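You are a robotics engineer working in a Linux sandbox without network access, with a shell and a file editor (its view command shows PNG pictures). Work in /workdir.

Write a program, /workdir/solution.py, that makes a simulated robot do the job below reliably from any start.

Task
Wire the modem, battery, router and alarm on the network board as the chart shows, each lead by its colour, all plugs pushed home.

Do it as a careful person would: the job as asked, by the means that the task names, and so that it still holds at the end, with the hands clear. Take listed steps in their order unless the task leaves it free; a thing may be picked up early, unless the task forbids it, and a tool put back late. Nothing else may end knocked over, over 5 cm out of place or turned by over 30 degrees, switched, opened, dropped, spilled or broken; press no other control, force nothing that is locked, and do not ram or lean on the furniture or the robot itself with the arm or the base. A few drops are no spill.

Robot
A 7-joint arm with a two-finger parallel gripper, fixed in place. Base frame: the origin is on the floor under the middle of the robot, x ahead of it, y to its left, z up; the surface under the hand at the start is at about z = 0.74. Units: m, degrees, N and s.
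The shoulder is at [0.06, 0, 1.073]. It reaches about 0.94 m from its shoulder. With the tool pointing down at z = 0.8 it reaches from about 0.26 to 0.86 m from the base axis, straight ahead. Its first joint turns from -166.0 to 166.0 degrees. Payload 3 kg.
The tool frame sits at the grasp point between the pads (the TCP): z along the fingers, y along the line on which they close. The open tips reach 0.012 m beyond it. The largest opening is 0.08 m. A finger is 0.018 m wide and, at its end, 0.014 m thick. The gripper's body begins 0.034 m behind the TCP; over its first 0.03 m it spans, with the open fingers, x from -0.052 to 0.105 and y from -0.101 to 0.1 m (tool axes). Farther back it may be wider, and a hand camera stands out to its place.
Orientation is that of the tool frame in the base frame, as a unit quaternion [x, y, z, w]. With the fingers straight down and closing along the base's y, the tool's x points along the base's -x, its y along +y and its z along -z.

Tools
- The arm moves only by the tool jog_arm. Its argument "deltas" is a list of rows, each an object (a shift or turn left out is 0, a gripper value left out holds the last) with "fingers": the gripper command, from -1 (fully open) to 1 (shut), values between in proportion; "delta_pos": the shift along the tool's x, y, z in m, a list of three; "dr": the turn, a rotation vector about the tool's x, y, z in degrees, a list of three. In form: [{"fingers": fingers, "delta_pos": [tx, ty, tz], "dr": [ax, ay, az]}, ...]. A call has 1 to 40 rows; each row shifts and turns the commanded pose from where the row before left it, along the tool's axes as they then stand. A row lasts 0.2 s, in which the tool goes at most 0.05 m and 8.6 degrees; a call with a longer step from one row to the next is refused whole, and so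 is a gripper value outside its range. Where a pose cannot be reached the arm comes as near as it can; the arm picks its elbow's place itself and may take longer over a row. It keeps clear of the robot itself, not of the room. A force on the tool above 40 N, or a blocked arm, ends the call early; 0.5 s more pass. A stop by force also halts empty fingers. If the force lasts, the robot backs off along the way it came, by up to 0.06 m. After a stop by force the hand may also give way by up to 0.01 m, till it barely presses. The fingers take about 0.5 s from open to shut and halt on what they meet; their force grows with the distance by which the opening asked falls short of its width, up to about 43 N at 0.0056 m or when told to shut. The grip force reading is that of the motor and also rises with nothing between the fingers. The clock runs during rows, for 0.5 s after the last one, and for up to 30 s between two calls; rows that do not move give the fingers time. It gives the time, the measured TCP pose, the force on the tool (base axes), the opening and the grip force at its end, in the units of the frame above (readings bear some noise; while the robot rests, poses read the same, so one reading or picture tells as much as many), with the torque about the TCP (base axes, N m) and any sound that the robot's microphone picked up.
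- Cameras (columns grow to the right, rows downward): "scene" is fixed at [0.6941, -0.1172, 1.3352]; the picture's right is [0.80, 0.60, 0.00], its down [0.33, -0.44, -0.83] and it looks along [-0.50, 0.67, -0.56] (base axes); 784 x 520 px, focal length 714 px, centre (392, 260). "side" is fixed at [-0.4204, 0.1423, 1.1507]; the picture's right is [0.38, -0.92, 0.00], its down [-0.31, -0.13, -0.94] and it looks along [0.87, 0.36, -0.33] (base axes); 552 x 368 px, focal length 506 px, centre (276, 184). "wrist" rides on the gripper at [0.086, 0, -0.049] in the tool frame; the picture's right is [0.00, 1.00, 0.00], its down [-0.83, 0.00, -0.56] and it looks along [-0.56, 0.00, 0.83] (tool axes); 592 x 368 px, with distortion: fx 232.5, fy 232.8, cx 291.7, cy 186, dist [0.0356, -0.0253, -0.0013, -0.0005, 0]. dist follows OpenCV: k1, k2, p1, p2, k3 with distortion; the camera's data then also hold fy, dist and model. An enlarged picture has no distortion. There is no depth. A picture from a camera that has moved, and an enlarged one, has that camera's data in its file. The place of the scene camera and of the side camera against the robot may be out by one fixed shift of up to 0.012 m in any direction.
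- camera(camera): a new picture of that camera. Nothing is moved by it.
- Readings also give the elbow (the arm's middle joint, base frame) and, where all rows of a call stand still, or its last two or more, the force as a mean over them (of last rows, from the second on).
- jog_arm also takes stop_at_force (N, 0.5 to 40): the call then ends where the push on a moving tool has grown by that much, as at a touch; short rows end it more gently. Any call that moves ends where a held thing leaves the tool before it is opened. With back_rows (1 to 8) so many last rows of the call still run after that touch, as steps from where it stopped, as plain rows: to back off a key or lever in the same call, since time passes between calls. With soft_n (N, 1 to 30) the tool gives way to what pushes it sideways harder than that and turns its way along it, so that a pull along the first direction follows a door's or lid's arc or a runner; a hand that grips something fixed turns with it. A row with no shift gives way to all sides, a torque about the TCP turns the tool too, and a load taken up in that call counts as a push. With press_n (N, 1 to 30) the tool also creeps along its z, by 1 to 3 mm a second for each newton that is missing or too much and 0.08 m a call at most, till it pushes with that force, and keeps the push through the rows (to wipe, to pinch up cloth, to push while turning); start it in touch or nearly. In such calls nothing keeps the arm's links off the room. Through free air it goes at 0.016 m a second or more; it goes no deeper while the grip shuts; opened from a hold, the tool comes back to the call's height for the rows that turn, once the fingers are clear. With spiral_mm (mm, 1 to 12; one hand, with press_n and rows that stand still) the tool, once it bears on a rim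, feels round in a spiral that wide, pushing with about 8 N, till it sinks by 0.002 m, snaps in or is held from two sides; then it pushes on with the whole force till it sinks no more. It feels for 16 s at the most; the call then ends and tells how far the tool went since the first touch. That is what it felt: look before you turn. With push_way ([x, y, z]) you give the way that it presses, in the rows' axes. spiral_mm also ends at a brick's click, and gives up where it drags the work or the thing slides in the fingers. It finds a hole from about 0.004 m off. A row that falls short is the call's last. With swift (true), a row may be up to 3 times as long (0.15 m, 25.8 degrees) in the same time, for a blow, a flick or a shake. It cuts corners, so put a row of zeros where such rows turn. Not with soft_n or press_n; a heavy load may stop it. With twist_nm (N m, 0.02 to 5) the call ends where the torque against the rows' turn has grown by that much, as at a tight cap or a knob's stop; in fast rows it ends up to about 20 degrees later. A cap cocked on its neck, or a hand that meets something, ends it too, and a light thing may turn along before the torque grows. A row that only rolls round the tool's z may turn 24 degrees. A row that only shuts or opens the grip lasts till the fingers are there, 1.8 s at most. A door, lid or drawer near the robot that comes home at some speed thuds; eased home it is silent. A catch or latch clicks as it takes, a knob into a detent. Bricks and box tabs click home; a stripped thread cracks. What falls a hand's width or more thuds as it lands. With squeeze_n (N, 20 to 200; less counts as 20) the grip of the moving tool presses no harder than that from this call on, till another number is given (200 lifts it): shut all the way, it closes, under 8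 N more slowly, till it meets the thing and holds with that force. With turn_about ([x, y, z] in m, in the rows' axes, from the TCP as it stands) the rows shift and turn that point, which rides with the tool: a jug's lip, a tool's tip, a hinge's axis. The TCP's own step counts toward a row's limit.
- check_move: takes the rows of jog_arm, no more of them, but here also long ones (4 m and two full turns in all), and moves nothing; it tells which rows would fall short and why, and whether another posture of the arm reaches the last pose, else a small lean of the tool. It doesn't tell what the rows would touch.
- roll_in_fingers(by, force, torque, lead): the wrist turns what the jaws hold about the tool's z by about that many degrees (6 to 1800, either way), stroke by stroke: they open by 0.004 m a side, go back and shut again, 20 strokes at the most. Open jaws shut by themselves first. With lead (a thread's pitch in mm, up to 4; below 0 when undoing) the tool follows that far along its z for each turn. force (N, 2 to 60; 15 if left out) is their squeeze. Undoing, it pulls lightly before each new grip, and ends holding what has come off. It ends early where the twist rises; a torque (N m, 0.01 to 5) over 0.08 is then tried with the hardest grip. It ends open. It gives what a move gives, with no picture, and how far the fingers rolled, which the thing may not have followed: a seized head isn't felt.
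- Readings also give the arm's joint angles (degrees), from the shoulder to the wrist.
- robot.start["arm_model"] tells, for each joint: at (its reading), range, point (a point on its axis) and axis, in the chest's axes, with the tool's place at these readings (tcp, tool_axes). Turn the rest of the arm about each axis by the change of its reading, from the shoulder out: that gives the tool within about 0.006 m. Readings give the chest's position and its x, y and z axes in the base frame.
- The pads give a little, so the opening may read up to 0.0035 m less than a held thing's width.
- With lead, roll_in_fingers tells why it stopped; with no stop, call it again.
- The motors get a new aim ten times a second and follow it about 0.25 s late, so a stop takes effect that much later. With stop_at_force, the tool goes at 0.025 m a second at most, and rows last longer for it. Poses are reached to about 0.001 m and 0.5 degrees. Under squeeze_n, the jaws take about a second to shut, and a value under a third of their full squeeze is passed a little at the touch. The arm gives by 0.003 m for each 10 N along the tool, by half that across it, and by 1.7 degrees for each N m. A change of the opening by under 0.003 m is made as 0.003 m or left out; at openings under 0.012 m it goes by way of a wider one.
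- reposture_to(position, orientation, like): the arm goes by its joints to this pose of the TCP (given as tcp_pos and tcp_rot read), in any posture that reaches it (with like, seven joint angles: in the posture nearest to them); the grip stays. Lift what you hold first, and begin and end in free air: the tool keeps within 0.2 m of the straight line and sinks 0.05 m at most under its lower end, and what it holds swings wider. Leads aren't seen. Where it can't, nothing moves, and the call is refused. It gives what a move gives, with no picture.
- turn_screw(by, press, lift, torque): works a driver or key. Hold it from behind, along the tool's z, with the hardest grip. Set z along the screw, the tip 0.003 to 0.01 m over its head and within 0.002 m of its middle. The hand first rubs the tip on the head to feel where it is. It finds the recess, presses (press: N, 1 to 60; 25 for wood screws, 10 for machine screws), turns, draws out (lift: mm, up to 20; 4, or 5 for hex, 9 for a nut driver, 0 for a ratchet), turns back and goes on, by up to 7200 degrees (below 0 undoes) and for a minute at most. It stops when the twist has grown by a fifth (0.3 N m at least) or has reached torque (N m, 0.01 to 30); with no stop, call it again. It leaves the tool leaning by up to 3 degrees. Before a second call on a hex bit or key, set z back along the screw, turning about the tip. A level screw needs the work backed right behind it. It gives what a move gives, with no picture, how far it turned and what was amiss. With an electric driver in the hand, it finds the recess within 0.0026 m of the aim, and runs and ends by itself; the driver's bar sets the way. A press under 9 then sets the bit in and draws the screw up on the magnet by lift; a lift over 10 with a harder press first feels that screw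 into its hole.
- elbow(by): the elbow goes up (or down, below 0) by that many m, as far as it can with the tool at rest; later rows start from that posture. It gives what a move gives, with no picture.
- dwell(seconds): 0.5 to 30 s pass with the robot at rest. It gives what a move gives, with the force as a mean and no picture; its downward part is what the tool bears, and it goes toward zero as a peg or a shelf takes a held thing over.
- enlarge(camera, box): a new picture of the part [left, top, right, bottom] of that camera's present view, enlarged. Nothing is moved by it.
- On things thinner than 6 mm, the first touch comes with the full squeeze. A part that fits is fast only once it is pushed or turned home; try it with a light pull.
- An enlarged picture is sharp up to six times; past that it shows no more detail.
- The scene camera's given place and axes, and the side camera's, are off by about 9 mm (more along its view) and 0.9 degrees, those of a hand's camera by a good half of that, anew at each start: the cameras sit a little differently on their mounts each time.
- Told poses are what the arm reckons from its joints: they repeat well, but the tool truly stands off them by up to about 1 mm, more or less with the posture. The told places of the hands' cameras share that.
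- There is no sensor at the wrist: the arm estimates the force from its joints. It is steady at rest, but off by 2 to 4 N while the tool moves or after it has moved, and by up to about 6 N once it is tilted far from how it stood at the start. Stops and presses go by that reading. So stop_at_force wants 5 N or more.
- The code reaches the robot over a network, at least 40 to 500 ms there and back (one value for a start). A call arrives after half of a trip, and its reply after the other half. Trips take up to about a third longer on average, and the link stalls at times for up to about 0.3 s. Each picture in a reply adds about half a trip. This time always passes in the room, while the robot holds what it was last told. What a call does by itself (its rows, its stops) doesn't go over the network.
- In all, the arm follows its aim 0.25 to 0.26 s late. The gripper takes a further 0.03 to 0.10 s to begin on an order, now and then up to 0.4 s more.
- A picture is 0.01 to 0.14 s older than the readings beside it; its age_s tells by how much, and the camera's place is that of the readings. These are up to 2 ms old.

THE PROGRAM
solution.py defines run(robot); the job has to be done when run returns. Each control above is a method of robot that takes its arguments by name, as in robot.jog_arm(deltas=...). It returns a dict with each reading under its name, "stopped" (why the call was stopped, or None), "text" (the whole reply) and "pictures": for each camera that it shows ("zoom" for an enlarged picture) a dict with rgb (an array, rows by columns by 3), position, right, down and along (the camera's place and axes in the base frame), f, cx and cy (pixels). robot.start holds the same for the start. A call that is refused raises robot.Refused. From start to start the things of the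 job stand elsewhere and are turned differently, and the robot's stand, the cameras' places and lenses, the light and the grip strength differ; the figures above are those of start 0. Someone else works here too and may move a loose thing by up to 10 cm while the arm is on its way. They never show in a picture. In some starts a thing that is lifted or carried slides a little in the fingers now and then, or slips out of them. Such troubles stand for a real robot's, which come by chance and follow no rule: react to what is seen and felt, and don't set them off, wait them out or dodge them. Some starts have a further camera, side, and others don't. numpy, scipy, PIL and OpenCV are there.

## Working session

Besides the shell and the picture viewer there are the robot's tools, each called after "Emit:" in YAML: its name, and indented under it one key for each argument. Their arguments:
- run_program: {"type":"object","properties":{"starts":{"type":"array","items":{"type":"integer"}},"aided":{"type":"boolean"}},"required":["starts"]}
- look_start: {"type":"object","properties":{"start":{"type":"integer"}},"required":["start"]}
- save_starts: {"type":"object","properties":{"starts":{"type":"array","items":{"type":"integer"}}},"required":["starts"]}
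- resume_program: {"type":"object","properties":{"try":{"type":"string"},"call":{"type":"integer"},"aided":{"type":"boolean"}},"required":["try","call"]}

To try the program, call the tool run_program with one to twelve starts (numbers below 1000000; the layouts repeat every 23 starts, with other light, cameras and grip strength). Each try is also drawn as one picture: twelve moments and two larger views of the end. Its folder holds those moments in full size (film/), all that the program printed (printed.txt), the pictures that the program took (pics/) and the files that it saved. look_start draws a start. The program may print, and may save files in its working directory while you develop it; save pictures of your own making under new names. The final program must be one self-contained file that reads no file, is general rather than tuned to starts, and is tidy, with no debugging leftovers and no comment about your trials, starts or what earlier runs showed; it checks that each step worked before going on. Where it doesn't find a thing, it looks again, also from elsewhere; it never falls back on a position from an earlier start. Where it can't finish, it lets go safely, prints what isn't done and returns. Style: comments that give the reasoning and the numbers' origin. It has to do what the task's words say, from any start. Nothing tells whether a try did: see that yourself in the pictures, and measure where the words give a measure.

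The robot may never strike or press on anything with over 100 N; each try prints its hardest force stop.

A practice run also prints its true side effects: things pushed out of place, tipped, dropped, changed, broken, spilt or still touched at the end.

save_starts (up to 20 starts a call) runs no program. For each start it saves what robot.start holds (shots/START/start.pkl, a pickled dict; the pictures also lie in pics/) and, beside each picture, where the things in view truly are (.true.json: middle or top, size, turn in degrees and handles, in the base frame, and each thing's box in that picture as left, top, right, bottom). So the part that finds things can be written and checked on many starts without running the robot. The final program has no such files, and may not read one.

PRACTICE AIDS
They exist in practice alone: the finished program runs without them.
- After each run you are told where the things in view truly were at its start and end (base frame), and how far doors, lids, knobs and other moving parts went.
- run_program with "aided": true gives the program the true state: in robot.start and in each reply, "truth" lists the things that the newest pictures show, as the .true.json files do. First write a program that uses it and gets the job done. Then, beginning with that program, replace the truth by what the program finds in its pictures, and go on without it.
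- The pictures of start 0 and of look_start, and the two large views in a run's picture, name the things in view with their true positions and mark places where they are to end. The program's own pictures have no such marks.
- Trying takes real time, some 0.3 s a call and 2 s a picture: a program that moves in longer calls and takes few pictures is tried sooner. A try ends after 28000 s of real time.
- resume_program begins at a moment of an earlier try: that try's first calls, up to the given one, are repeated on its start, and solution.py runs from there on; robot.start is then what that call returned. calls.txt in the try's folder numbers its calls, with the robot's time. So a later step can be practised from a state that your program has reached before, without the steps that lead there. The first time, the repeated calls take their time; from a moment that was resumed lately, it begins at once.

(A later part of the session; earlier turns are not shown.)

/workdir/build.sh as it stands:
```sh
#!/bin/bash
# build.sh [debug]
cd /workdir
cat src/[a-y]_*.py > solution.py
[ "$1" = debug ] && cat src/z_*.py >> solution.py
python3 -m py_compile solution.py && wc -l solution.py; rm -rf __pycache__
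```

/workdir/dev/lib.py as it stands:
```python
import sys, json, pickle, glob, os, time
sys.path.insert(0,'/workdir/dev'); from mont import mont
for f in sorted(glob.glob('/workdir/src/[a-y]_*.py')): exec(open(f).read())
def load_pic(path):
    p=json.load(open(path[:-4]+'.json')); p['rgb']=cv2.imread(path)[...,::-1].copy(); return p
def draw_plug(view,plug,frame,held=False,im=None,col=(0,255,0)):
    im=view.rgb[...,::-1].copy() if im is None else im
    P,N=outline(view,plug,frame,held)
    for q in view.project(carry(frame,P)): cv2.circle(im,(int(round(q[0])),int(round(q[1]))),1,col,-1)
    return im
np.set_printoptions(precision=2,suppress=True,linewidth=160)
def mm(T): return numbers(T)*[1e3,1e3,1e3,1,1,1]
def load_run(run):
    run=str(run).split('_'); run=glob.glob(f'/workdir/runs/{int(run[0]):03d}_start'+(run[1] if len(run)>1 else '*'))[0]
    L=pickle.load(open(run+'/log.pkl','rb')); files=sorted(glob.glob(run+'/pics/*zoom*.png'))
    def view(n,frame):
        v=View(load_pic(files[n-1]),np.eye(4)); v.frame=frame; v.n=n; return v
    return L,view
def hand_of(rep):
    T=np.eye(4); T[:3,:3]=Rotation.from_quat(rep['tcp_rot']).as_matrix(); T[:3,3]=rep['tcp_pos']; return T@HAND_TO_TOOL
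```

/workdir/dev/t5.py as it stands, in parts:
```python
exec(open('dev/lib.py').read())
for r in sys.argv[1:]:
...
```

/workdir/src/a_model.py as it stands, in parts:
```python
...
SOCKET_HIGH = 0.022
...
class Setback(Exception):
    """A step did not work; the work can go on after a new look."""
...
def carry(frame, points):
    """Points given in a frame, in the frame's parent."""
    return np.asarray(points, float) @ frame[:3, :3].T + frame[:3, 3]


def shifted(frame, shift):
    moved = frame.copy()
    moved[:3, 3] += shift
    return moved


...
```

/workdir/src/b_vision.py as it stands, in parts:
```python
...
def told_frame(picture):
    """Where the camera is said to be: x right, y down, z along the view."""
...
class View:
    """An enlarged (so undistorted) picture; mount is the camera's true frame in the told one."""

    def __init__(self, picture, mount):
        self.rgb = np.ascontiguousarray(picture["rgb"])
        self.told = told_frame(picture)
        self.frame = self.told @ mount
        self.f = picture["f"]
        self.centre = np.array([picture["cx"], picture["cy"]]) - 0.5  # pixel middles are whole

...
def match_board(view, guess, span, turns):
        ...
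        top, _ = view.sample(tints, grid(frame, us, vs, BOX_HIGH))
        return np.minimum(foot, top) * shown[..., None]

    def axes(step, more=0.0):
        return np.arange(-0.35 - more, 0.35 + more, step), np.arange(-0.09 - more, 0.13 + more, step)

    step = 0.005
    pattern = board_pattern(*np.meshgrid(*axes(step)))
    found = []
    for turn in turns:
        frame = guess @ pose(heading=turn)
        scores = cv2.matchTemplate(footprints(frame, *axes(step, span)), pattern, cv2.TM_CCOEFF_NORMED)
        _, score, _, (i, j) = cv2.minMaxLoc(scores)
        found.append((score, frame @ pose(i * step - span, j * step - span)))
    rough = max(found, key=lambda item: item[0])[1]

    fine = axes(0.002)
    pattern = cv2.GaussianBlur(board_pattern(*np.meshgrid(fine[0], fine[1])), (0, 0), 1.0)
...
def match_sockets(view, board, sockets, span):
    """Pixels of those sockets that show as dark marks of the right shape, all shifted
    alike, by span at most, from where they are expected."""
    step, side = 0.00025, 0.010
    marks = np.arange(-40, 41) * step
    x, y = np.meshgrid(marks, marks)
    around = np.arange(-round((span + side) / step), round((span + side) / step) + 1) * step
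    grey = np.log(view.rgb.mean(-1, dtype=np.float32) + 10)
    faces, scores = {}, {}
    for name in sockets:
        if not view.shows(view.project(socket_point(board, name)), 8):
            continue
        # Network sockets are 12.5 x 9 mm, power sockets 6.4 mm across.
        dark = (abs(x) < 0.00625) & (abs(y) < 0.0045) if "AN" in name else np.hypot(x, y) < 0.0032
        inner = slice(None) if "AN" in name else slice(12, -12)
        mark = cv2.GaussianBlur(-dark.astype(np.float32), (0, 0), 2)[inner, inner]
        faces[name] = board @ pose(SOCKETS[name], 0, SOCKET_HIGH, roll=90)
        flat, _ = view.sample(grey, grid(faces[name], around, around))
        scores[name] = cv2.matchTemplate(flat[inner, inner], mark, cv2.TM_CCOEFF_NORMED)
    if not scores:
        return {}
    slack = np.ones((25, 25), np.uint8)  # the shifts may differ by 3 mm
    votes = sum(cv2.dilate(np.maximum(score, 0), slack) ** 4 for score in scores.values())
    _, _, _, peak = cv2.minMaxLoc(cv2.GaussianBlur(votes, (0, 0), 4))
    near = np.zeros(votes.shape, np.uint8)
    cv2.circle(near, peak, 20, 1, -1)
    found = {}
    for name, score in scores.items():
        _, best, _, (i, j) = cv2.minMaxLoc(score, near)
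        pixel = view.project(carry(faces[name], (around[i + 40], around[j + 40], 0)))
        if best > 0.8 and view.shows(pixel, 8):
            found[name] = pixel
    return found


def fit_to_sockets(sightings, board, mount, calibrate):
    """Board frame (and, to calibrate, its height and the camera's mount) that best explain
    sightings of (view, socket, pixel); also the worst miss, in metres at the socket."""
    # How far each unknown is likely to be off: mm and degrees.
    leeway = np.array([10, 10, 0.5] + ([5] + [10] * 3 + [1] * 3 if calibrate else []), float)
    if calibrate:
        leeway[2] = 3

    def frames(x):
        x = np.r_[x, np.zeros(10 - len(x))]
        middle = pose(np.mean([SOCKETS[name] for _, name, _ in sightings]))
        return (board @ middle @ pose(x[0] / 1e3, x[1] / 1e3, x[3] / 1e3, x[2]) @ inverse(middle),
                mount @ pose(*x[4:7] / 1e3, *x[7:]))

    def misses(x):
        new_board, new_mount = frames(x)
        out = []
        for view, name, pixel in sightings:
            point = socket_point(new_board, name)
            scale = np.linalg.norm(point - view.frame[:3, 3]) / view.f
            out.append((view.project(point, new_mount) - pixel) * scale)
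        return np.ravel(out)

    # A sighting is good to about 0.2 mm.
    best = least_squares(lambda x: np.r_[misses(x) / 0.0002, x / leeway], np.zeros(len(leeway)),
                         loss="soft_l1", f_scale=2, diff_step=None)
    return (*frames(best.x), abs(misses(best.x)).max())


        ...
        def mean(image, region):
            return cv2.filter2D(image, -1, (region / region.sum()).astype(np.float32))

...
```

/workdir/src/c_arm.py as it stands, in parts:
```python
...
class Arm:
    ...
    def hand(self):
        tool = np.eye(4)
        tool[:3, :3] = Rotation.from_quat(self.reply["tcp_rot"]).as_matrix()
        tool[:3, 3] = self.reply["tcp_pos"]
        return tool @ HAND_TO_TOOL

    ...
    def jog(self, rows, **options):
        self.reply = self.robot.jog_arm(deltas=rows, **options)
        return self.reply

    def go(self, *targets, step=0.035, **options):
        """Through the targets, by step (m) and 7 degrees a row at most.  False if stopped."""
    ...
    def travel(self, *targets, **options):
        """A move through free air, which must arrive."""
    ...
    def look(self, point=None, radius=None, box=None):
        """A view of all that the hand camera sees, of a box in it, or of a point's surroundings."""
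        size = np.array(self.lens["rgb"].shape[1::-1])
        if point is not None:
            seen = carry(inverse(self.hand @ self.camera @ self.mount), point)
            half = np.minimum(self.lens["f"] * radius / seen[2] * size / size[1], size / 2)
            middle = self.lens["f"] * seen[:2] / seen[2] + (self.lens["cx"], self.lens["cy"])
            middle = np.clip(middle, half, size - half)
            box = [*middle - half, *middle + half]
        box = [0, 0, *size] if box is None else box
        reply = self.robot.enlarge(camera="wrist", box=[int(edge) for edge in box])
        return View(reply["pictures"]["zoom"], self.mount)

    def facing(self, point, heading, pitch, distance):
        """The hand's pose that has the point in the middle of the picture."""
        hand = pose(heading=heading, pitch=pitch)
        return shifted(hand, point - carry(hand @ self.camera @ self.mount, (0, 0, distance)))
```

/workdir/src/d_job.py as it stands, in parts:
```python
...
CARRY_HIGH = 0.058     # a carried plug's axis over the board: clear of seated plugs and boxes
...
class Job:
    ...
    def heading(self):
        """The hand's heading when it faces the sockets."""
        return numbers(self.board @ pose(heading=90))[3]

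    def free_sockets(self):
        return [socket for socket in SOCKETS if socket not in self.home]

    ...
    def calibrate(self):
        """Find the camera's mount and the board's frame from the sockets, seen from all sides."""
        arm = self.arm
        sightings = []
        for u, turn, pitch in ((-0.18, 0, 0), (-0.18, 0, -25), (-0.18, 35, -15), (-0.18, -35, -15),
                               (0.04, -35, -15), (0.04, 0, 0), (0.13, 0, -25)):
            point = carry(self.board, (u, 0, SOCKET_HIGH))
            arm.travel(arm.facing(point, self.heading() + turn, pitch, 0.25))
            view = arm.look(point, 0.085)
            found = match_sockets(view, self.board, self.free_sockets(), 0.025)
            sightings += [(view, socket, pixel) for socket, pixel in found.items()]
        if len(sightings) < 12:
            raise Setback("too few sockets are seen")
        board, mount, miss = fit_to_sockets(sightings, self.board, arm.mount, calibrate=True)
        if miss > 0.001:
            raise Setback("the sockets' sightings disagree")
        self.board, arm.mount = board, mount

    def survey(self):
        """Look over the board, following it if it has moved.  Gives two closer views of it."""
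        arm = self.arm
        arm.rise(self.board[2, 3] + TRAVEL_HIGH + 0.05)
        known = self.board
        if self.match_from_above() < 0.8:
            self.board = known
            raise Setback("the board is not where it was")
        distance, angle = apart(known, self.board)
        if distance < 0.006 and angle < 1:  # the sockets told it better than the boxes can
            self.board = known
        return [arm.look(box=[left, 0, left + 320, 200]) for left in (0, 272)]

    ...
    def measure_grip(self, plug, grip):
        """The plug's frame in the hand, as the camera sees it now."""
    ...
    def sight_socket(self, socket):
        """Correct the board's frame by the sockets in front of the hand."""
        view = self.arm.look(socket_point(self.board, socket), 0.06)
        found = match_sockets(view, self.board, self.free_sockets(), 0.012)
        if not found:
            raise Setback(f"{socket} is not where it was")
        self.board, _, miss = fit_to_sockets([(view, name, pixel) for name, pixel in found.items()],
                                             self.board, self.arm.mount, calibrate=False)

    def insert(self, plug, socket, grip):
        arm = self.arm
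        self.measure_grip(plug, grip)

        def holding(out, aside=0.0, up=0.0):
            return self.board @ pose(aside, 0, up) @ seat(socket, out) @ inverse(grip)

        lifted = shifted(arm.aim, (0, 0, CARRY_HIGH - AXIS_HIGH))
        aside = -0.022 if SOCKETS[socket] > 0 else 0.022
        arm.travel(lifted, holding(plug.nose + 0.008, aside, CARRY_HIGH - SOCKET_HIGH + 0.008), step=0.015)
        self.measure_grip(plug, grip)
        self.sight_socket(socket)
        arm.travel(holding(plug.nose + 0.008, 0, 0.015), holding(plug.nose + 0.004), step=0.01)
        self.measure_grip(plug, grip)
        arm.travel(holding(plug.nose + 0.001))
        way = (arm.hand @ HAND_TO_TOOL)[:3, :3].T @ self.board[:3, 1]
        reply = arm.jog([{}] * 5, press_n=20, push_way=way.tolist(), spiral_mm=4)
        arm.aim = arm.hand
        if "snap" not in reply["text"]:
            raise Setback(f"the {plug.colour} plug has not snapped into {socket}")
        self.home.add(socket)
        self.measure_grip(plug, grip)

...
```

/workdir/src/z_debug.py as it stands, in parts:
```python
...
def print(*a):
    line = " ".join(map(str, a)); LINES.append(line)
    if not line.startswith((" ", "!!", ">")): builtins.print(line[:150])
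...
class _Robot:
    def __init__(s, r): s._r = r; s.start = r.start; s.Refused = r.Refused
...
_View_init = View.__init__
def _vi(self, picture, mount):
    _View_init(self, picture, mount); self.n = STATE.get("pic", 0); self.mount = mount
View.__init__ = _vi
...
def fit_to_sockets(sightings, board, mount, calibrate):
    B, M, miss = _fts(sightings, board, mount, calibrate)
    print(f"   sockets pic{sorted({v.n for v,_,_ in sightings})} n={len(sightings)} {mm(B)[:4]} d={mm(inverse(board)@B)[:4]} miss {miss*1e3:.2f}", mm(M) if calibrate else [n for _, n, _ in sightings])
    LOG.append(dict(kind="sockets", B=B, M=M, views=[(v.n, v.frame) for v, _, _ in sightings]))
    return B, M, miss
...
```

```bash
cd /workdir; for s in 6 2; do echo == $s; grep -E "^insert|held=True|!!|left the tool" runs/007_start$s/printed.txt | sed -E 's/held=True \[[^]]*\]//; s/ +/ /g' | cut -c1-230; done
```

```text
== 6
insert call#31 t=37.4 ['black', 'modem POWER']
 fit pic[15] d=[ 5.3 -1.6 -2.7 0.6 0.9 -9. ] q=0.95 ERR [ 3.4 -2.2 -3.8] dh -0.4 tilt 92 guessERR [-1.4 -0.5 -0.4]
 fit pic[16] d=[ 5.4 -1.1 -1.9 0.7 0.6 -7.9] q=0.72 ERR [ 4.4 -0.9 -2.5] dh 0.5 tilt 94 guessERR [-0.7 0.2 0.1]
 fit pic[18] d=[ 6.8 -1.3 -2.7 0.6 1.3 -8.2] q=0.84 ERR [ 6.1 -1.7 -3. ] dh 0.5 tilt 94 guessERR [-0.2 -0.3 0.5]
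 fit pic[19] d=[ 6.6 -1.1 -2.6 -0.1 0.9 -6. ] q=0.83 ERR [ 6.3 -1.5 -3.4] dh -0.5 tilt 91 guessERR [-0.1 -0.4 -0.1]
insert call#55 t=67.2 ['black', 'battery OUT A']
 fit pic[25] d=[ 4.7 0.4 -3. 0.1 0.4 -4.9] q=0.88 ERR [ 5.6 0.7 -2.9] dh -0.4 tilt 90 guessERR [1.1 0.4 0.5]
 fit pic[26] d=[ 4.4 -1.3 -2. -0.4 0.6 -4. ] q=0.93 ERR [ 4.6 -1.4 -2.4] dh 0.2 tilt 91 guessERR [ 0.3 -0.2 -0.2]
 fit pic[28] d=[ 5.5 -1.3 -3.6 -0.3 1. -5.8] q=0.97 ERR [ 5.8 -1.4 -3.5] dh 0.3 tilt 91 guessERR [ 0.7 -0.1 0.6]
 fit pic[29] d=[ 5.7 -1.3 -3.5 -0.2 0.8 -5.2] q=0.95 ERR [ 6.6 -1.5 -3.5] dh -0.4 tilt 89 guessERR [ 1.3 -0.2 0.4]
insert call#79 t=96.7 ['white', 'battery OUT B']
 fit pic[35] d=[ 2.1 -1.3 -1.3 0.9 0.2 -6.8] q=0.81 ERR [ 1.7 -1. -1.7] dh 0.0 tilt 91 guessERR [-0.3 0.4 -0.2]
 fit pic[36] d=[ 4.1 -0.9 -1.2 -0.1 -0.3 -11.6] q=0.71 ERR [ 3.9 -1.3 -0.8] dh -0.2 tilt 96 guessERR [ 0.1 -0.5 1.2]
 fit pic[38] d=[ 3.4 -1. -1.5 0.2 -0.1 -10.4] q=0.88 ERR [ 2.6 -1.3 -1.4] dh -0.2 tilt 96 guessERR [-0.5 -0.3 0.7]
 fit pic[39] d=[ 3.4 -0.5 -1.2 0.1 0.2 -10.4] q=0.88 ERR [ 2.5 -0.6 -1.4] dh -0.4 tilt 91 guessERR [-0.6 -0.1 0.4]
insert call#103 t=132.0 ['white', 'router POWER']
 fit pic[45] d=[ 1.6 0.9 -1. -0.3 0.7 -4.3] q=0.85 ERR [ 2.6 1.6 -0.8] dh -0.1 tilt 91 guessERR [1.1 0.7 0.3]
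 fit pic[46] d=[ 1.7 -0.8 0.3 -0.5 -0.8 -22. ] q=0.65 ERR [ 2.4 -1.3 1.1] dh -0.1 tilt 100 guessERR [ 0.7 -0.4 1.5]
 fit pic[48] d=[ 1.6 -1. -1.6 -0.6 0. -12.2] q=0.90 ERR [ 2.4 -0.8 -0.6] dh -0.1 tilt 100 guessERR [1.2 0.2 1.3]
!! Setback ('the white plug has not snapped into router POWER',) call#111 pic 48
insert call#126 t=166.2 ['red', 'modem LAN']
 fit pic[54] d=[ 2.1 -1.2 1.2 -0.7 -0.2 -2.3] q=0.64 ERR [ 0.9 -1.2 0.1] dh -1.4 tilt 91 guessERR [-1.3 0. -1.1]
 jog#128 {} time_s: 167.7 | tcp_pos: [-0.0107, 0.5483, 0.8171] | force: [1.1, 1.7, -0.4] | finger_gap: 0.0 | stopped in row 5: the held thing left the tool; the commanded pose is now the measured one STOP
!! Setback ('the arm was stopped: stopped in row 5: the held thing left the tool; the commanded pose is now the measured one',) call#128 pic 54
SETBACK the arm was stopped: stopped in row 5: the held thing left the tool; the commanded pose is now the measured one
insert call#143 t=187.3 ['red', 'router WAN']
 fit pic[60] d=[ 1.2 0.8 -0.9 -1. 0.9 -2.7] q=0.89 ERR [ 2. 0.5 -0.9] dh -0.3 tilt 90 guessERR [ 0.9 -0.3 -0.1]
 fit pic[61] d=[ 0.9 -1.4 -0.5 -0.6 1.1 -1.9] q=0.91 ERR [ 1.8 -0.8 -0.2] dh 0.1 tilt 90 guessERR [0.9 0.6 0.3]
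 fit pic[63] d=[ 1. -0.5 -0.3 -0.4 0.9 -1.6] q=0.89 ERR [ 2.5 -0.6 0.1] dh 0.6 tilt 90 guessERR [ 1.5 -0.1 0.5]
 fit pic[64] d=[ 0.8 -0.9 -0.5 -0.7 0.7 -1.5] q=0.91 ERR [ 1.6 -1.2 0.3] dh -1.1 tilt 89 guessERR [ 0.8 -0.3 0.7]
insert call#167 t=217.3 ['blue', 'alarm LAN']
 fit pic[70] d=[ 1.3 0.8 -0.6 -0. -0.1 -3.8] q=0.86 ERR [ 2.6 1.1 -1. ] dh -0.5 tilt 91 guessERR [ 1.4 0.3 -0.4]
 fit pic[71] d=[ 2.7 -1.2 -0.9 -0.2 0.1 -4.5] q=0.88 ERR [ 3.4 -1.4 -0.9] dh -0.7 tilt 90 guessERR [ 0.8 -0.3 0. ]
 fit pic[73] d=[ 2.6 -0.9 -0.9 -0.2 -0.1 -4.5] q=0.88 ERR [ 3.1 -1. -0.8] dh -0.2 tilt 90 guessERR [ 0.6 -0.2 0.2]
 fit pic[74] d=[ 1.1 -1. 0.4 0.3 0.2 -2. ] q=0.84 ERR [ 1.5 -1.6 0.9] dh 0.4 tilt 88 guessERR [ 0.4 -0.6 0.5]
insert call#192 t=253.7 ['blue', 'router LAN']
 fit pic[80] d=[ 2.3 -1.2 -0.8 -0.3 2.1 -4.5] q=0.89 ERR [ 0.9 -1.3 -0.3] dh 0.6 tilt 91 guessERR [-1.3 -0. 0.5]
 fit pic[81] d=[ 4.8 -1.1 -1.7 -0. 1.9 -5.3] q=0.89 ERR [ 3.6 -1.4 -1.4] dh -0.5 tilt 91 guessERR [-1.1 -0.3 0.6]
 fit pic[83] d=[ 4.1 -1.1 -0.8 -0.5 1.4 -4.5] q=0.89 ERR [ 2.7 -1.3 -0.7] dh -0.3 tilt 91 guessERR [-1.4 -0.2 0.3]
 fit pic[84] d=[ 4.3 -1.4 -1.3 -0.5 1.4 -4.4] q=0.89 ERR [ 3.5 -1.6 -0.9] dh -0.6 tilt 90 guessERR [-0.7 -0.2 0.6]
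== 2
insert call#32 t=37.9 ['black', 'modem POWER']
 fit pic[15] d=[ 4.9 2.1 -2.9 0.2 -0.7 -7.5] q=0.95 ERR [ 5.2 1.4 -3.8] dh -0.6 tilt 91 guessERR [ 0.8 -0.7 -0.3]
 fit pic[16] d=[ 1.6 2. -1.9 0.3 -0.6 -7.8] q=0.90 ERR [ 3.4 1.6 -2.2] dh -0.3 tilt 92 guessERR [ 2. -0.3 -0.2]
 fit pic[18] d=[ 3.8 2.4 -3.4 0.5 -1. -7.8] q=0.97 ERR [ 5.2 2.1 -3.5] dh -0.1 tilt 92 guessERR [ 1.8 -0.3 0.3]
 fit pic[19] d=[ 3.1 2.2 -3.2 0.5 -0.8 -6.4] q=0.98 ERR [ 4.2 2. -3. ] dh 0.5 tilt 90 guessERR [ 1.4 -0.2 0.5]
insert call#56 t=67.4 ['black', 'battery OUT A']
 fit pic[25] d=[ 2.8 -0.2 -0.7 0.2 -0.6 -1.7] q=0.67 ERR [ 1.6 0.3 -0.7] dh 0.2 tilt 87 guessERR [-1.2 0.6 0.1]
 fit pic[26] d=[ 4.5 1.9 -1.4 -0.6 -0.3 -4.6] q=0.83 ERR [ 3.7 1.4 -1.7] dh -0.5 tilt 91 guessERR [-0.6 -0.5 0.1]
 fit pic[28] d=[ 5.9 2.3 -2.4 -0. -1.5 -4.6] q=0.88 ERR [ 4.6 1.7 -2.2] dh 0.5 tilt 91 guessERR [-1. -0.7 0.6]
 fit pic[29] d=[ 6. 2.4 -2. 0.8 -1.4 -3.9] q=0.84 ERR [ 4.8 2.6 -2.4] dh 1.1 tilt 90 guessERR [-1. 0.2 -0. ]
insert call#80 t=96.1 ['white', 'battery OUT B']
 fit pic[35] d=[ 0.5 1.6 -0.8 0.4 -1.1 -2.9] q=0.82 ERR [ 2. 1.1 -0.1] dh 0.1 tilt 90 guessERR [ 1.5 -0.5 0.7]
 fit pic[36] d=[-1.7 1.7 0.3 0.7 -0.5 -7. ] q=0.61 ERR [0.3 1.8 1.9] dh 0.2 tilt 91 guessERR [2. 0.1 1.4]
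 fit pic[38] d=[-2.4 1.3 -0.7 0.2 -0.3 -2.5] q=0.84 ERR [-0.2 1. 0.6] dh -0.7 tilt 91 guessERR [ 2.2 -0.2 1.1]
 fit pic[39] d=[-2.7 1.6 -0.2 -0.1 -0. -2.1] q=0.83 ERR [-0.6 1.6 1.1] dh -0.2 tilt 90 guessERR [2.1 0.1 1.1]
insert call#104 t=124.9 ['white', 'router POWER']
 fit pic[45] d=[ 1. -0.9 0.6 -1.1 -0.2 -4.2] q=0.83 ERR [ 0.9 -0.7 -0.8] dh -0.2 tilt 91 guessERR [-0.1 0.1 -1.3]
 fit pic[46] d=[ 1.1 1.9 0.7 -0.9 -0.2 -2.4] q=0.76 ERR [ 1.1 1.7 -0.7] dh -0.8 tilt 90 guessERR [-0. -0.2 -1.4]
 fit pic[48] d=[ 1.1 1.7 0.9 -0.9 -0.4 -3.8] q=0.84 ERR [ 0.7 1.1 -0. ] dh -0.9 tilt 90 guessERR [-0.4 -0.6 -0.8]
 fit pic[49] d=[ 0.8 1.9 0.7 -0.7 -0.1 -4.1] q=0.87 ERR [ 0.8 1.4 -0.2] dh -0.7 tilt 89 guessERR [ 0. -0.5 -0.8]
insert call#128 t=154.7 ['red', 'modem LAN']
 fit pic[55] d=[ 6.3 2.5 -3.6 -1.5 0.4 2.2] q=0.62 ERR [ 8.6 2.5 -2.8] dh -1.2 tilt 90 guessERR [ 2.2 -0.2 0.7]
 fit pic[56] d=[-2. 1.8 -1.1 0.4 -0.1 -8.7] q=0.84 ERR [0.2 1.5 0.9] dh -0.4 tilt 97 guessERR [ 2.2 -0.3 1.4]
!! Setback ('modem LAN is not where it was',) call#132 pic 57
insert call#147 t=177.1 ['red', 'router WAN']
 fit pic[63] d=[ 2.5 0.6 -0.1 -0. 0.8 -5.8] q=0.80 ERR [ 1.3 1.3 -0.8] dh 1.2 tilt 91 guessERR [-1.2 0.8 -0.5]
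 fit pic[64] d=[ 3.4 1.9 -0.3 -0.1 0.5 -6.1] q=0.82 ERR [ 2.3 1.6 -1.4] dh 0.9 tilt 91 guessERR [-1. -0.3 -0.9]
 fit pic[66] d=[ 2.8 2.1 -0.1 0.1 0.5 -5.8] q=0.82 ERR [ 1.8 1.8 -1.3] dh 1.0 tilt 91 guessERR [-1. -0.3 -1. ]
 fit pic[67] d=[ 2.2 2.2 0.1 0.6 0.5 -5.1] q=0.90 ERR [ 1.3 1.8 -0.3] dh 0.6 tilt 90 guessERR [-0.9 -0.5 -0.3]
insert call#171 t=205.6 ['blue', 'alarm LAN']
 fit pic[73] d=[ 3.2 -0.2 0.4 0.9 0.2 -4.3] q=0.98 ERR [ 2.3 0.1 -0.2] dh 1.6 tilt 91 guessERR [-0.9 0.3 -0.6]
 fit pic[74] d=[ 3.4 1.7 0.9 0. -0.2 -5.3] q=0.86 ERR [2.4 1.9 0.4] dh 1.3 tilt 92 guessERR [-1.1 0.2 -0.3]
 fit pic[76] d=[ 3.4 2.1 0.6 1.2 -0.1 -4.4] q=0.88 ERR [3.3 2.1 0.1] dh 2.3 tilt 92 guessERR [-0.2 0. -0.4]
 fit pic[77] d=[ 3.2 2.2 0.6 1.4 -0.3 -4. ] q=0.86 ERR [2.7 1.9 0.4] dh 1.7 tilt 89 guessERR [-0.6 -0.2 -0. ]
insert call#196 t=237.2 ['blue', 'router LAN']
 fit pic[83] d=[ 2.1 1.7 -2.3 0.5 0.7 -5. ] q=0.89 ERR [ 3. 1. -1.6] dh 0.2 tilt 90 guessERR [ 1. -0.7 0.8]
 fit pic[84] d=[ 1.7 2.1 -3.2 0.6 0.8 -7.8] q=0.89 ERR [ 3.1 1.9 -1.7] dh -0.4 tilt 91 guessERR [ 1.8 -0.1 1.5]
 fit pic[86] d=[ 1.5 2.1 -3.5 0.3 0.3 -10.9] q=0.89 ERR [ 2.6 2.3 -2.1] dh -0.2 tilt 94 guessERR [1.7 0.2 1.4]
 fit pic[87] d=[ 1.9 2.4 -4.1 0.5 0.5 -10.8] q=0.88 ERR [ 3.2 2.1 -2.2] dh 0.1 tilt 90 guessERR [ 2.1 -0.3 1.9]
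```

```bash
cd /workdir; python3 - <<'EOF'
s=open('src/b_vision.py').read()
s=s.replace('''    def __init__(self, picture, mount):
        self.rgb = np.ascontiguousarray(picture["rgb"])
        self.told = told_frame(picture)
''','''    def __init__(self, picture, told, mount):
        self.rgb = np.ascontiguousarray(picture["rgb"])
        self.told = told
''')
open('src/b_vision.py','w').write(s)
s=open('src/c_arm.py').read()
s=s.replace('''        reply = self.robot.enlarge(camera="wrist", box=[int(edge) for edge in box])
        return View(reply["pictures"]["zoom"], self.mount)
''','''        picture = self.robot.enlarge(camera="wrist", box=[int(edge) for edge in box])["pictures"]["zoom"]
        # The picture's own position is up to 2 mm off the TCP's readings, which steer the hand.
        told = told_frame(picture)
        told[:3, 3] = (self.hand @ self.camera)[:3, 3]
        return View(picture, told, self.mount)
''')
open('src/c_arm.py','w').write(s)
s=open('src/d_job.py').read()
a=s.index("        sightings = []\n"); b=s.index("    def survey")
s=s[:a]+'''        views = []
        for u, turn, pitch in ((-0.18, 0, 0), (-0.18, 0, -25), (-0.18, 35, -15), (-0.18, -35, -15),
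                               (0.04, -35, -15), (0.04, 0, 0), (0.13, 0, -25)):
            point = carry(self.board, (u, 0, SOCKET_HIGH))
            arm.travel(arm.facing(point, self.heading() + turn, pitch, 0.25))
            views.append(arm.look(point, 0.085))
        board, mount = self.board, arm.mount
        for span in (0.025, 0.004):  # the first round brings all sockets near their marks
            sightings = []
            for view in views:
                view.frame = view.told @ mount
                sightings += match_sockets(view, board, self.free_sockets(), span)
            if len(sightings) < 12:
                raise Setback("too few sockets are seen")
            board, mount, miss = fit_to_sockets(sightings, board, mount, calibrate=True)
        if miss > 0.001:
            raise Setback("the sockets' sightings disagree")
        self.board, arm.mount = board, mount

'''+s[b:]
s=s.replace('''fit_to_sockets([(view, name, pixel) for name, pixel in found.items()],
                                             self.board, self.arm.mount, calibrate=False)''','''fit_to_sockets(found, self.board, self.arm.mount, calibrate=False)''')
s=s.replace('''        arm.travel(lifted, holding(plug.nose + 0.008, aside, CARRY_HIGH - SOCKET_HIGH + 0.008), step=0.015)
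        self.measure_grip(plug, grip)
        self.sight_socket(socket)
        arm.travel(holding(plug.nose + 0.008, 0, 0.015), holding(plug.nose + 0.004), step=0.01)
''','''        up = CARRY_HIGH - SOCKET_HIGH
        arm.travel(lifted, holding(0.01, aside, up), holding(-0.018, aside, up + 0.005), step=0.015)
        self.sight_socket(socket)
        arm.travel(holding(0.05, 0, up), holding(0.05, 0, 0.006), step=0.015)
        self.measure_grip(plug, grip)
        arm.travel(holding(plug.nose + 0.004), step=0.01)
''')
s=s.replace('''        reply = arm.jog([{}] * 5, press_n=20, push_way=way.tolist(), spiral_mm=4)
        arm.aim = arm.hand
''','''        start = arm.hand
        reply = arm.jog([{}] * 5, press_n=8, push_way=way.tolist(), spiral_mm=4)
        arm.aim = arm.hand
        for _ in range(16):
            print("      step", self.board[:3, :3].T @ (arm.hand - start)[:3, 3] * 1e3, self.board[:3, :3].T @ reply["force"])
            if "snap" in reply["text"]:
                break
            arm.go(shifted(arm.aim, self.board[:3, 1] * 0.001))
            reply = arm.reply
''')
open('src/d_job.py','w').write(s)
s=open('src/b_vision.py').read()
s=s.replace('''    """Pixels of those sockets that show as dark marks of the right shape, all shifted
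    alike, by span at most, from where they are expected."""''','''    """Sightings (view, socket, pixel) of the sockets that show as dark marks of the right
    shape, all shifted alike, by span at most, from where they are expected."""''')
s=s.replace('''    if not scores:
        return {}''','''    if not scores:
        return []''').replace('''    found = {}
    for name, score in scores.items():''','''    found = []
    for name, score in scores.items():''').replace("            found[name] = pixel\n","            found.append((view, name, pixel))\n")
s=s.replace('''sightings of (view, socket, pixel); also the worst miss, in metres at the socket."""''','''the sightings; also their root mean square miss, in metres at the sockets."""''')
s=s.replace("loss=\"soft_l1\", f_scale=2, diff_step=None)","loss=\"soft_l1\", f_scale=2)").replace("abs(misses(best.x)).max())","np.sqrt(np.mean(misses(best.x) ** 2)))")
open('src/b_vision.py','w').write(s)
s=open('src/z_debug.py').read()
s=s.replace("def _vi(self, picture, mount):\n    _View_init(self, picture, mount)","def _vi(self, picture, told, mount):\n    _View_init(self, picture, told, mount)")
open('src/z_debug.py','w').write(s)
s=open('dev/lib.py').read()
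s=s.replace("v=View(load_pic(files[n-1]),np.eye(4))","v=View(load_pic(files[n-1]),frame,np.eye(4))")
open('dev/lib.py','w').write(s)
EOF
./build.sh debug
```

```text
840 solution.py
```

Emit:
run_program:
  starts: [1,6,8,10]
  aided: true

```text
start 1: the program ran to its end; ended at 329 s after 252 calls; force stops 0; side effects: none; picture: runs/008_start1/film.png
truly, at the start (base frame, m): red lead middle [0.335, 0.604, 0.754]; red network plug middle [0.071, 0.608, 0.758], turned 89.0 degrees; red network plug middle [0.598, 0.601, 0.758], turned -91.0 degrees; black lead middle [0.254, 0.558, 0.754]; black power plug middle [0.117, 0.559, 0.758], turned 89.0 degrees; black power plug middle [0.391, 0.556, 0.758], turned -91.0 degrees; blue lead middle [0.393, 0.508, 0.755]; blue network plug middle [0.205, 0.51, 0.758], turned 89.0 degrees; blue network plug middle [0.582, 0.505, 0.758], turned -91.0 degrees; white lead middle [0.313, 0.461, 0.754]; white power plug middle [0.166, 0.463, 0.758], turned 89.0 degrees; white power plug middle [0.459, 0.459, 0.758], turned -91.0 degrees; network board middle [0.335, 0.599, 0.766], turned -1.0 degrees
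truly, at the end (base frame, m): red lead middle [0.255, 0.572, 0.756]; red network plug middle [0.055, 0.639, 0.773], turned 1.0 degrees; red network plug middle [0.511, 0.614, 0.758], turned -78.0 degrees; black lead middle [0.158, 0.563, 0.769]; black power plug middle [0.106, 0.637, 0.773], turned -2.0 degrees; black power plug middle [0.197, 0.637, 0.773], turned -1.0 degrees; blue lead middle [0.533, 0.534, 0.762]; blue network plug middle [0.482, 0.634, 0.773], turned -1.0 degrees; blue network plug middle [0.6, 0.632, 0.773], turned -1.0 degrees; white lead middle [0.303, 0.556, 0.762]; white power plug middle [0.253, 0.635, 0.772], turned 0.0 degrees; white power plug middle [0.342, 0.635, 0.773], turned 0.0 degrees; network board middle [0.335, 0.603, 0.766], turned -1.0 degrees
SETBACK the fingers hold 0.0 mm, not the red plug

start 6: the program ran to its end; ended at 355 s after 273 calls; force stops 1, the hardest at 40 N; side effects: none; picture: runs/008_start6/film.png
truly, at the start (base frame, m): red lead middle [0.249, 0.555, 0.754]; red network plug middle [-0.014, 0.546, 0.758], turned 92.0 degrees; red network plug middle [0.512, 0.563, 0.758], turned -88.0 degrees; black lead middle [0.171, 0.504, 0.754]; black power plug middle [0.034, 0.5, 0.758], turned 92.0 degrees; black power plug middle [0.307, 0.508, 0.758], turned -88.0 degrees; blue lead middle [0.312, 0.461, 0.755]; blue network plug middle [0.124, 0.455, 0.758], turned 92.0 degrees; blue network plug middle [0.5, 0.467, 0.758], turned -88.0 degrees; white lead middle [0.234, 0.41, 0.754]; white power plug middle [0.087, 0.405, 0.758], turned 92.0 degrees; white power plug middle [0.38, 0.415, 0.758], turned -88.0 degrees
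truly, at the end (base frame, m): red lead middle [0.153, 0.475, 0.757]; red network plug middle [-0.032, 0.575, 0.773], turned 3.0 degrees; red network plug middle [0.326, 0.582, 0.772], turned 2.0 degrees; black lead middle [0.075, 0.503, 0.763]; black power plug middle [0.02, 0.574, 0.773], turned 2.0 degrees; black power plug middle [0.111, 0.578, 0.772], turned 2.0 degrees; blue lead middle [0.45, 0.49, 0.762]; blue network plug middle [0.395, 0.588, 0.773], turned 0.0 degrees; blue network plug middle [0.513, 0.592, 0.773], turned 2.0 degrees; white lead middle [0.219, 0.502, 0.762]; white power plug middle [0.166, 0.579, 0.773], turned 2.0 degrees; white power plug middle [0.255, 0.582, 0.773], turned 2.0 degrees; network board middle [0.249, 0.551, 0.766], turned 2.0 degrees
SETBACK the red plug has not snapped into router WAN

start 8: the program ran to its end; ended at 358 s after 247 calls; force stops 0; side effects: none; picture: runs/008_start8/film.png
truly, at the start (base frame, m): red lead middle [0.343, 0.588, 0.754]; red network plug middle [0.08, 0.573, 0.758], turned 93.0 degrees; red network plug middle [0.606, 0.602, 0.758], turned -87.0 degrees; black lead middle [0.266, 0.535, 0.754]; black power plug middle [0.129, 0.528, 0.758], turned 93.0 degrees; black power plug middle [0.402, 0.543, 0.758], turned -87.0 degrees; blue lead middle [0.408, 0.495, 0.755]; blue network plug middle [0.22, 0.485, 0.758], turned 93.0 degrees; blue network plug middle [0.596, 0.506, 0.758], turned -87.0 degrees; white lead middle [0.331, 0.443, 0.754]; white power plug middle [0.184, 0.435, 0.758], turned 93.0 degrees; white power plug middle [0.477, 0.451, 0.758], turned -87.0 degrees; network board middle [0.343, 0.583, 0.766], turned 3.0 degrees
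truly, at the end (base frame, m): red lead middle [0.333, 0.592, 0.754]; red network plug middle [0.07, 0.575, 0.758], turned 95.0 degrees; red network plug middle [0.596, 0.617, 0.758], turned -80.0 degrees; black lead middle [0.169, 0.531, 0.763]; black power plug middle [0.113, 0.6, 0.773], turned 3.0 degrees; black power plug middle [0.204, 0.607, 0.772], turned 4.0 degrees; blue lead middle [0.546, 0.528, 0.762]; blue network plug middle [0.488, 0.625, 0.773], turned 3.0 degrees; blue network plug middle [0.606, 0.631, 0.773], turned 3.0 degrees; white lead middle [0.315, 0.534, 0.762]; white power plug middle [0.26, 0.609, 0.773], turned 4.0 degrees; white power plug middle [0.349, 0.615, 0.773], turned 4.0 degrees; network board middle [0.343, 0.583, 0.766], turned 3.0 degrees
SETBACK the arm was stopped: stopped in row 6: the held thing left the tool; the commanded pose is now the measured one
SETBACK the fingers hold 0.0 mm, not the red plug

start 10: the program ran to its end; ended at 399 s after 245 calls; force stops 0; side effects: none; picture: runs/008_start10/film.png
truly, at the start (base frame, m): red lead middle [0.264, 0.623, 0.754]; red network plug middle [0.001, 0.647, 0.758], turned 85.0 degrees; red network plug middle [0.526, 0.598, 0.758], turned -95.0 degrees; black lead middle [0.18, 0.582, 0.754]; black power plug middle [0.043, 0.595, 0.758], turned 85.0 degrees; black power plug middle [0.316, 0.57, 0.758], turned -95.0 degrees; blue lead middle [0.314, 0.522, 0.755]; blue network plug middle [0.127, 0.539, 0.758], turned 85.0 degrees; blue network plug middle [0.502, 0.504, 0.758], turned -95.0 degrees; white lead middle [0.23, 0.481, 0.754]; white power plug middle [0.084, 0.495, 0.758], turned 85.0 degrees; white power plug middle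 [0.376, 0.468, 0.758], turned -95.0 degrees; network board middle [0.263, 0.618, 0.766], turned -5.0 degrees
truly, at the end (base frame, m): red lead middle [0.156, 0.557, 0.758]; red network plug middle [-0.014, 0.677, 0.773], turned -5.0 degrees; red network plug middle [0.343, 0.643, 0.773], turned -6.0 degrees; black lead middle [0.084, 0.592, 0.765]; black power plug middle [0.038, 0.669, 0.773], turned -5.0 degrees; black power plug middle [0.129, 0.662, 0.773], turned -4.0 degrees; blue lead middle [0.455, 0.532, 0.762]; blue network plug middle [0.412, 0.637, 0.773], turned -6.0 degrees; blue network plug middle [0.53, 0.625, 0.773], turned -6.0 degrees; white lead middle [0.227, 0.573, 0.762]; white power plug middle [0.184, 0.656, 0.773], turned -6.0 degrees; white power plug middle [0.273, 0.648, 0.773], turned -5.0 degrees; network board middle [0.263, 0.618, 0.766], turned -5.0 degrees
```

```bash
cd /workdir; cat > dev/steps.py <<'EOF'
import sys,re
for r in sys.argv[1:]:
    print('==',r)
    for l in open(f'runs/{r}/dbg.txt'):
        if l.startswith('>insert'): print('\n'+l.split('[')[1].strip()[:-1].replace("'",''),end=': ')
        elif l.strip().startswith('step'):
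            n=list(map(float,re.findall(r'-?\d+\.?\d*',l))); print(f'{n[1]:.1f}/{-n[4]:.0f}',end=' ')
        elif 'heard' in l: print('SNAP',end=' ')
        elif l.startswith('!!'): print(l.strip()[:100],end=' ')
    print()
EOF
python3 dev/steps.py 008_start1 008_start6 008_start8 008_start10; grep -B12 -A3 "0.0 mm" runs/008_start1/dbg.txt | cut -c1-240|head -20; grep -B3 -A14 "force on the tool" runs/008_start6/dbg.txt | grep -v step | cut -c1-260 | tail -40
```

```text
== 008_start1

black, modem POWER: 6.2/3 6.2/5 6.3/9 6.3/12 6.6/14 SNAP 9.6/9 
black, battery OUT A: 8.3/2 8.3/6 8.4/9 SNAP 9.4/9 
white, battery OUT B: 6.3/2 6.3/5 6.3/9 6.3/12 8.2/10 SNAP 9.0/10 
white, router POWER: 6.7/3 6.7/6 6.7/9 6.7/12 8.3/9 9.4/10 SNAP 10.5/10 
red, modem LAN: 12.9/4 12.9/7 12.9/10 13.0/13 14.7/9 SNAP 15.5/9 !! Setback ('the fingers hold 0.0 mm, not the red plug',) call#181 pic 64 
blue, alarm LAN: 11.0/1 11.1/4 11.1/8 11.1/11 11.1/11 11.2/14 13.1/13 13.1/15 SNAP 16.1/10 
blue, router LAN: 9.3/1 9.3/4 9.3/7 9.4/10 10.7/10 11.7/11 SNAP 12.4/11 
== 008_start6

black, modem POWER: 8.3/1 8.3/4 8.3/9 8.4/8 8.6/12 SNAP 11.4/7 
black, battery OUT A: 5.9/-0 5.9/2 5.9/6 5.9/8 6.0/10 6.4/12 6.5/14 7.2/18 9.0/15 SNAP 10.6/13 
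white, battery OUT B: SNAP 9.9/0 
white, router POWER: 7.1/-0 7.1/2 7.1/6 7.2/8 7.2/10 9.7/8 SNAP 11.0/7 
red, modem LAN: 9.7/1 9.7/5 9.7/9 9.7/9 9.9/13 10.2/14 10.6/16 12.9/14 SNAP 14.6/13 
red, router WAN: 8.3/0 8.3/4 8.3/8 8.3/8 8.3/13 8.4/14 8.5/16 8.7/20 8.9/22 9.2/24 9.5/26 9.8/28 10.2/29 10.4/31 11.5/3 11.5/5 !! Setback ('the red plug has not snapped into router WAN',) call#209 pic 68 
blue, alarm LAN: 9.8/0 9.8/5 9.8/9 9.8/9 9.9/13 12.3/9 SNAP 12.7/8 
blue, router LAN: SNAP 15.2/-1 
== 008_start8

black, modem POWER: 8.4/1 8.4/4 SNAP 8.5/8 
black, battery OUT A: 7.9/3 7.9/6 7.9/10 7.9/12 8.0/15 8.3/18 SNAP 11.4/11 
white, battery OUT B: 7.1/2 7.1/5 7.1/8 7.2/12 7.4/14 SNAP 10.3/10 
white, router POWER: 7.6/3 7.6/5 7.5/8 7.7/11 7.7/14 10.5/10 SNAP 11.3/11 
red, modem LAN: !! Setback ('the arm was stopped: stopped in row 6: the held thing left the tool; the commanded pose !! Setback ('the fingers hold 0.0 mm, not the red plug',) call#169 pic 60 
blue, alarm LAN: 11.0/5 11.0/7 11.0/10 11.1/12 11.7/14 11.8/16 12.2/18 12.5/19 13.0/20 SNAP 16.9/12 
blue, router LAN: 7.2/3 7.1/6 7.2/8 7.2/12 7.6/14 7.7/14 8.1/17 8.5/20 8.7/20 SNAP 12.8/14 
== 008_start10

black, modem POWER: 8.3/-0 8.3/3 8.4/6 9.0/8 SNAP 10.1/7 
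black, battery OUT A: SNAP 10.9/-2 
white, battery OUT B: 7.3/-1 7.3/4 7.4/6 7.4/6 8.3/7 SNAP 9.3/7 
white, router POWER: 5.6/-2 5.6/1 5.6/5 5.7/8 7.7/6 SNAP 8.6/5 
red, modem LAN: SNAP 14.6/1 
red, router WAN: 8.4/-0 8.4/3 8.4/6 8.6/10 10.7/7 SNAP 11.2/6 
blue, alarm LAN: 12.8/-0 12.8/2 SNAP 13.3/7 
blue, router LAN: SNAP 13.5/-3 
      step [-0.2 14.7  0.3] [-0.9 -9.1  2.4]
   jog#165 {} tcp_pos: [0.054, 0.6373, 0.7799] | force: [-0.8, -8.9, 2.3] | finger_gap: 0.014 | heard: snap
      step [-0.1 15.5  0.3] [-0.7 -8.9  2.3]
   fit pic[59] held=True [ 54.3 638.5 771.8  90.1   0.2  -1. ] d=[ 0.8 -0.4 -0.2  0.6  0.  -1.8] q=0.88 ERR [ 1.  -0.3 -1.2] dh 0.1 tilt 90 guessERR [ 0.3  0.  -1. ]
>plug_in call#168 t=220.7 ['red', 'router WAN']
   board pic60 [334.9 647.8 749.9  -0.9] score 0.92 ([0.334, 0.601, 0.766], -1.0)
   spot pic[61, 62] [(0.97, [176.0, -31.0, 10.0]), (0.75, [-295.0, -3.0, 270.0])]
>take call#173 t=224.6 ['red', 0]
   spot pic[63] [(0.94, [0.0, 3.0, 10.0])]
   fit pic[63] held=False [509.4 613.6 757.7  11.4   3.1  -0.2] d=[-1.8 -1.8  1.8  1.4  3.1 -0.2] q=1.00 ERR [ 0.3  1.8 -0.4] dh -0.6 tilt 90 guessERR [ 2.1  3.5 -2.3]
   fit pic[63, 64] held=False [509.3 612.7 758.5  12.3   2.9   0.9] d=[-0.3 -0.8  0.8  0.9 -0.2  1.1] q=1.00 ERR [0.  1.1 0.4] dh 0.3 tilt 90 guessERR [ 0.3  1.8 -0.4]
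   jog#180 {'stop_at_force': 8} tcp_pos: [0.5089, 0.6132, 0.7833] | force: [-2.8, -2.6, 2.0] | finger_gap: 0.0227 | stopped in row 2: the force on the tool changed by as much as was asked
!! Setback ('the fingers hold 0.0 mm, not the red plug',) call#181 pic 64
SETBACK the fingers hold 0.0 mm, not the red plug
>plug_in call#183 t=238.7 ['blue', 'alarm LAN']
   board pic65 [332.8 649.2 749.9  -0.5] score 0.93 ([0.334, 0.601, 0.766], -1.0)
   spot pic[66, 67] [(0.96, [-130.0, -135.0, 180.0]), (0.91, [250.0, -136.0, 0.0])]
   jog#207 {} tcp_pos: [0.3259, 0.5809, 0.7793] | force: [-2.5, -3.2, 3.8] | finger_gap: 0.0139 | stops so far: 1, the hardest at 40 N | stopped in row 1: the force on the tool passed its limit at 40 N (the readings are from after the stop)
!! Setback ('the red plug has not snapped into router WAN',) call#209 pic 68
SETBACK the red plug has not snapped into router WAN
>plug_in call#211 t=270.1 ['blue', 'alarm LAN']
   board pic69 [247.  598.1 751.3   1.5] score 0.91 ([0.249, 0.551, 0.766], 2.0)
   spot pic[70, 71] [(0.92, [252.0, -134.0, 0.0]), (0.91, [-129.0, -153.0, 190.0])]
>take call#216 t=273.4 ['blue', 0]
   spot pic[72] [(0.8, [-3.0, 1.0, 0.0])]
   fit pic[72] held=False [499.6 468.2 758.1   1.8   2.9  -0.2] d=[-1.6 -1.   0.8  1.8  2.9 -0.2] q=1.00 ERR [0.2 1.3 0. ] dh -0.2 tilt 90 guessERR [ 1.8  2.1 -0.8]
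   fit pic[72, 73] held=False [499.5 467.1 759.2   2.2  -0.9   0.4] d=[-0.2 -1.1  1.2  0.4 -3.9  0.6] q=0.91 ERR [0.  0.1 1.2] dh 0.2 tilt 90 guessERR [0.2 1.3 0.1]
>insert call#224 t=286.1 ['blue', 'alarm LAN']
   fit pic[74] held=True [500.2 466.9 758.    1.6  -0.1  -2.7] d=[ 0.7 -0.7 -1.2 -0.2 -0.3 -3.1] q=0.89 ERR [ 0.7 -0.1  0.1] dh -0.4 tilt 90 guessERR [0.1 0.6 1.2]
   sockets pic[75] n=1 [248.6 595.9 751.3   1.6] d=[0.1 1.  0.  0. ] miss 0.00 ['alarm LAN']
--
   spot pic[82] [(0.75, [1.0, 1.0, 190.0])]
   fit pic[82] held=False [211.5 432.4 757.9 190.   -5.8   3.6] d=[ 1.   1.3  0.5 -0.  -5.8  3.6] q=1.00 ERR [-1.2 -0.9 -0.4] dh -3.0 tilt 90 guessERR [-2.1 -2.1 -1. ]
   fit pic[82, 83] held=False [211.4 432.3 758.1 192.5  -0.2   0.2] d=[ 0.1  0.   0.3  2.9  5.4 -3.7] q=0.93 ERR [-1.1 -0.7  0.1] dh -0.5 tilt 90 guessERR [-1.3 -0.9 -0.2]
   jog#255 {'stop_at_force': 8} tcp_pos: [0.2115, 0.4343, 0.7685] | force: [-0.1, 0.0, 5.1] | finger_gap: 0.0228 | stops so far: 1, the hardest at 40 N | stopped in row 4: the force on the tool changed by as much as was asked
>insert call#256 t=327.0 ['blue', 'router LAN']
   fit pic[84] held=True [209.8 433.6 759.  192.6   0.4  -1.7] d=[ 1.3 -0.5  0.9 -0.2  0.5 -1.9] q=0.86 ERR [-0.4 -0.2  0. ] dh 0.6 tilt 90 guessERR [-1.7  0.3 -0.8]
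   sockets pic[85] n=1 [248.5 595.1 751.3   1.6] d=[-0.1 -0.8  0.   0. ] miss 0.00 ['router LAN']
   fit pic[86] held=True [398.5 537.9 777.9  91.4  -0.   -7.1] d=[ 3.2 -0.9 -1.2 -0.2  0.2 -7.2] q=0.89 ERR [ 2.3 -1.5 -1.2] dh -0.6 tilt 93 guessERR [-0.8 -0.6  0.1]
   fit pic[87] held=True [397.  571.1 772.4  91.3  -0.1  -7.5] d=[ 3.2 -1.  -0.8 -0.3 -0.  -7.2] q=0.89 ERR [ 2.5 -1.1 -0.8] dh -0.7 tilt 93 guessERR [-0.6 -0.1  0.2]
   jog#265 {'press_n': 8, 'spiral_mm': 4} tcp_pos: [0.395, 0.5858, 0.7835] | force: [0.9, 0.6, 0.5] | mean force: [1.31, -5.97, 1.47] | finger_gap: 0.0139 | went: [-0.001, 0.0051, 0.0011] | heard: snap | stops so far: 1, the hardest at 40 N | stopped in row 5:
   fit pic[88] held=True [395.9 588.  772.2  90.1  -0.5  -2.7] d=[ 2.7 -0.8 -1.  -0.1  0.4 -5.2] q=0.91 ERR [ 1.4 -0.9 -0.8] dh 0.1 tilt 89 guessERR [-1.2 -0.2  0.2]
   board pic89 [246.8 597.9 751.3   1.2] score 0.91 ([0.249, 0.551, 0.766], 2.0)
```

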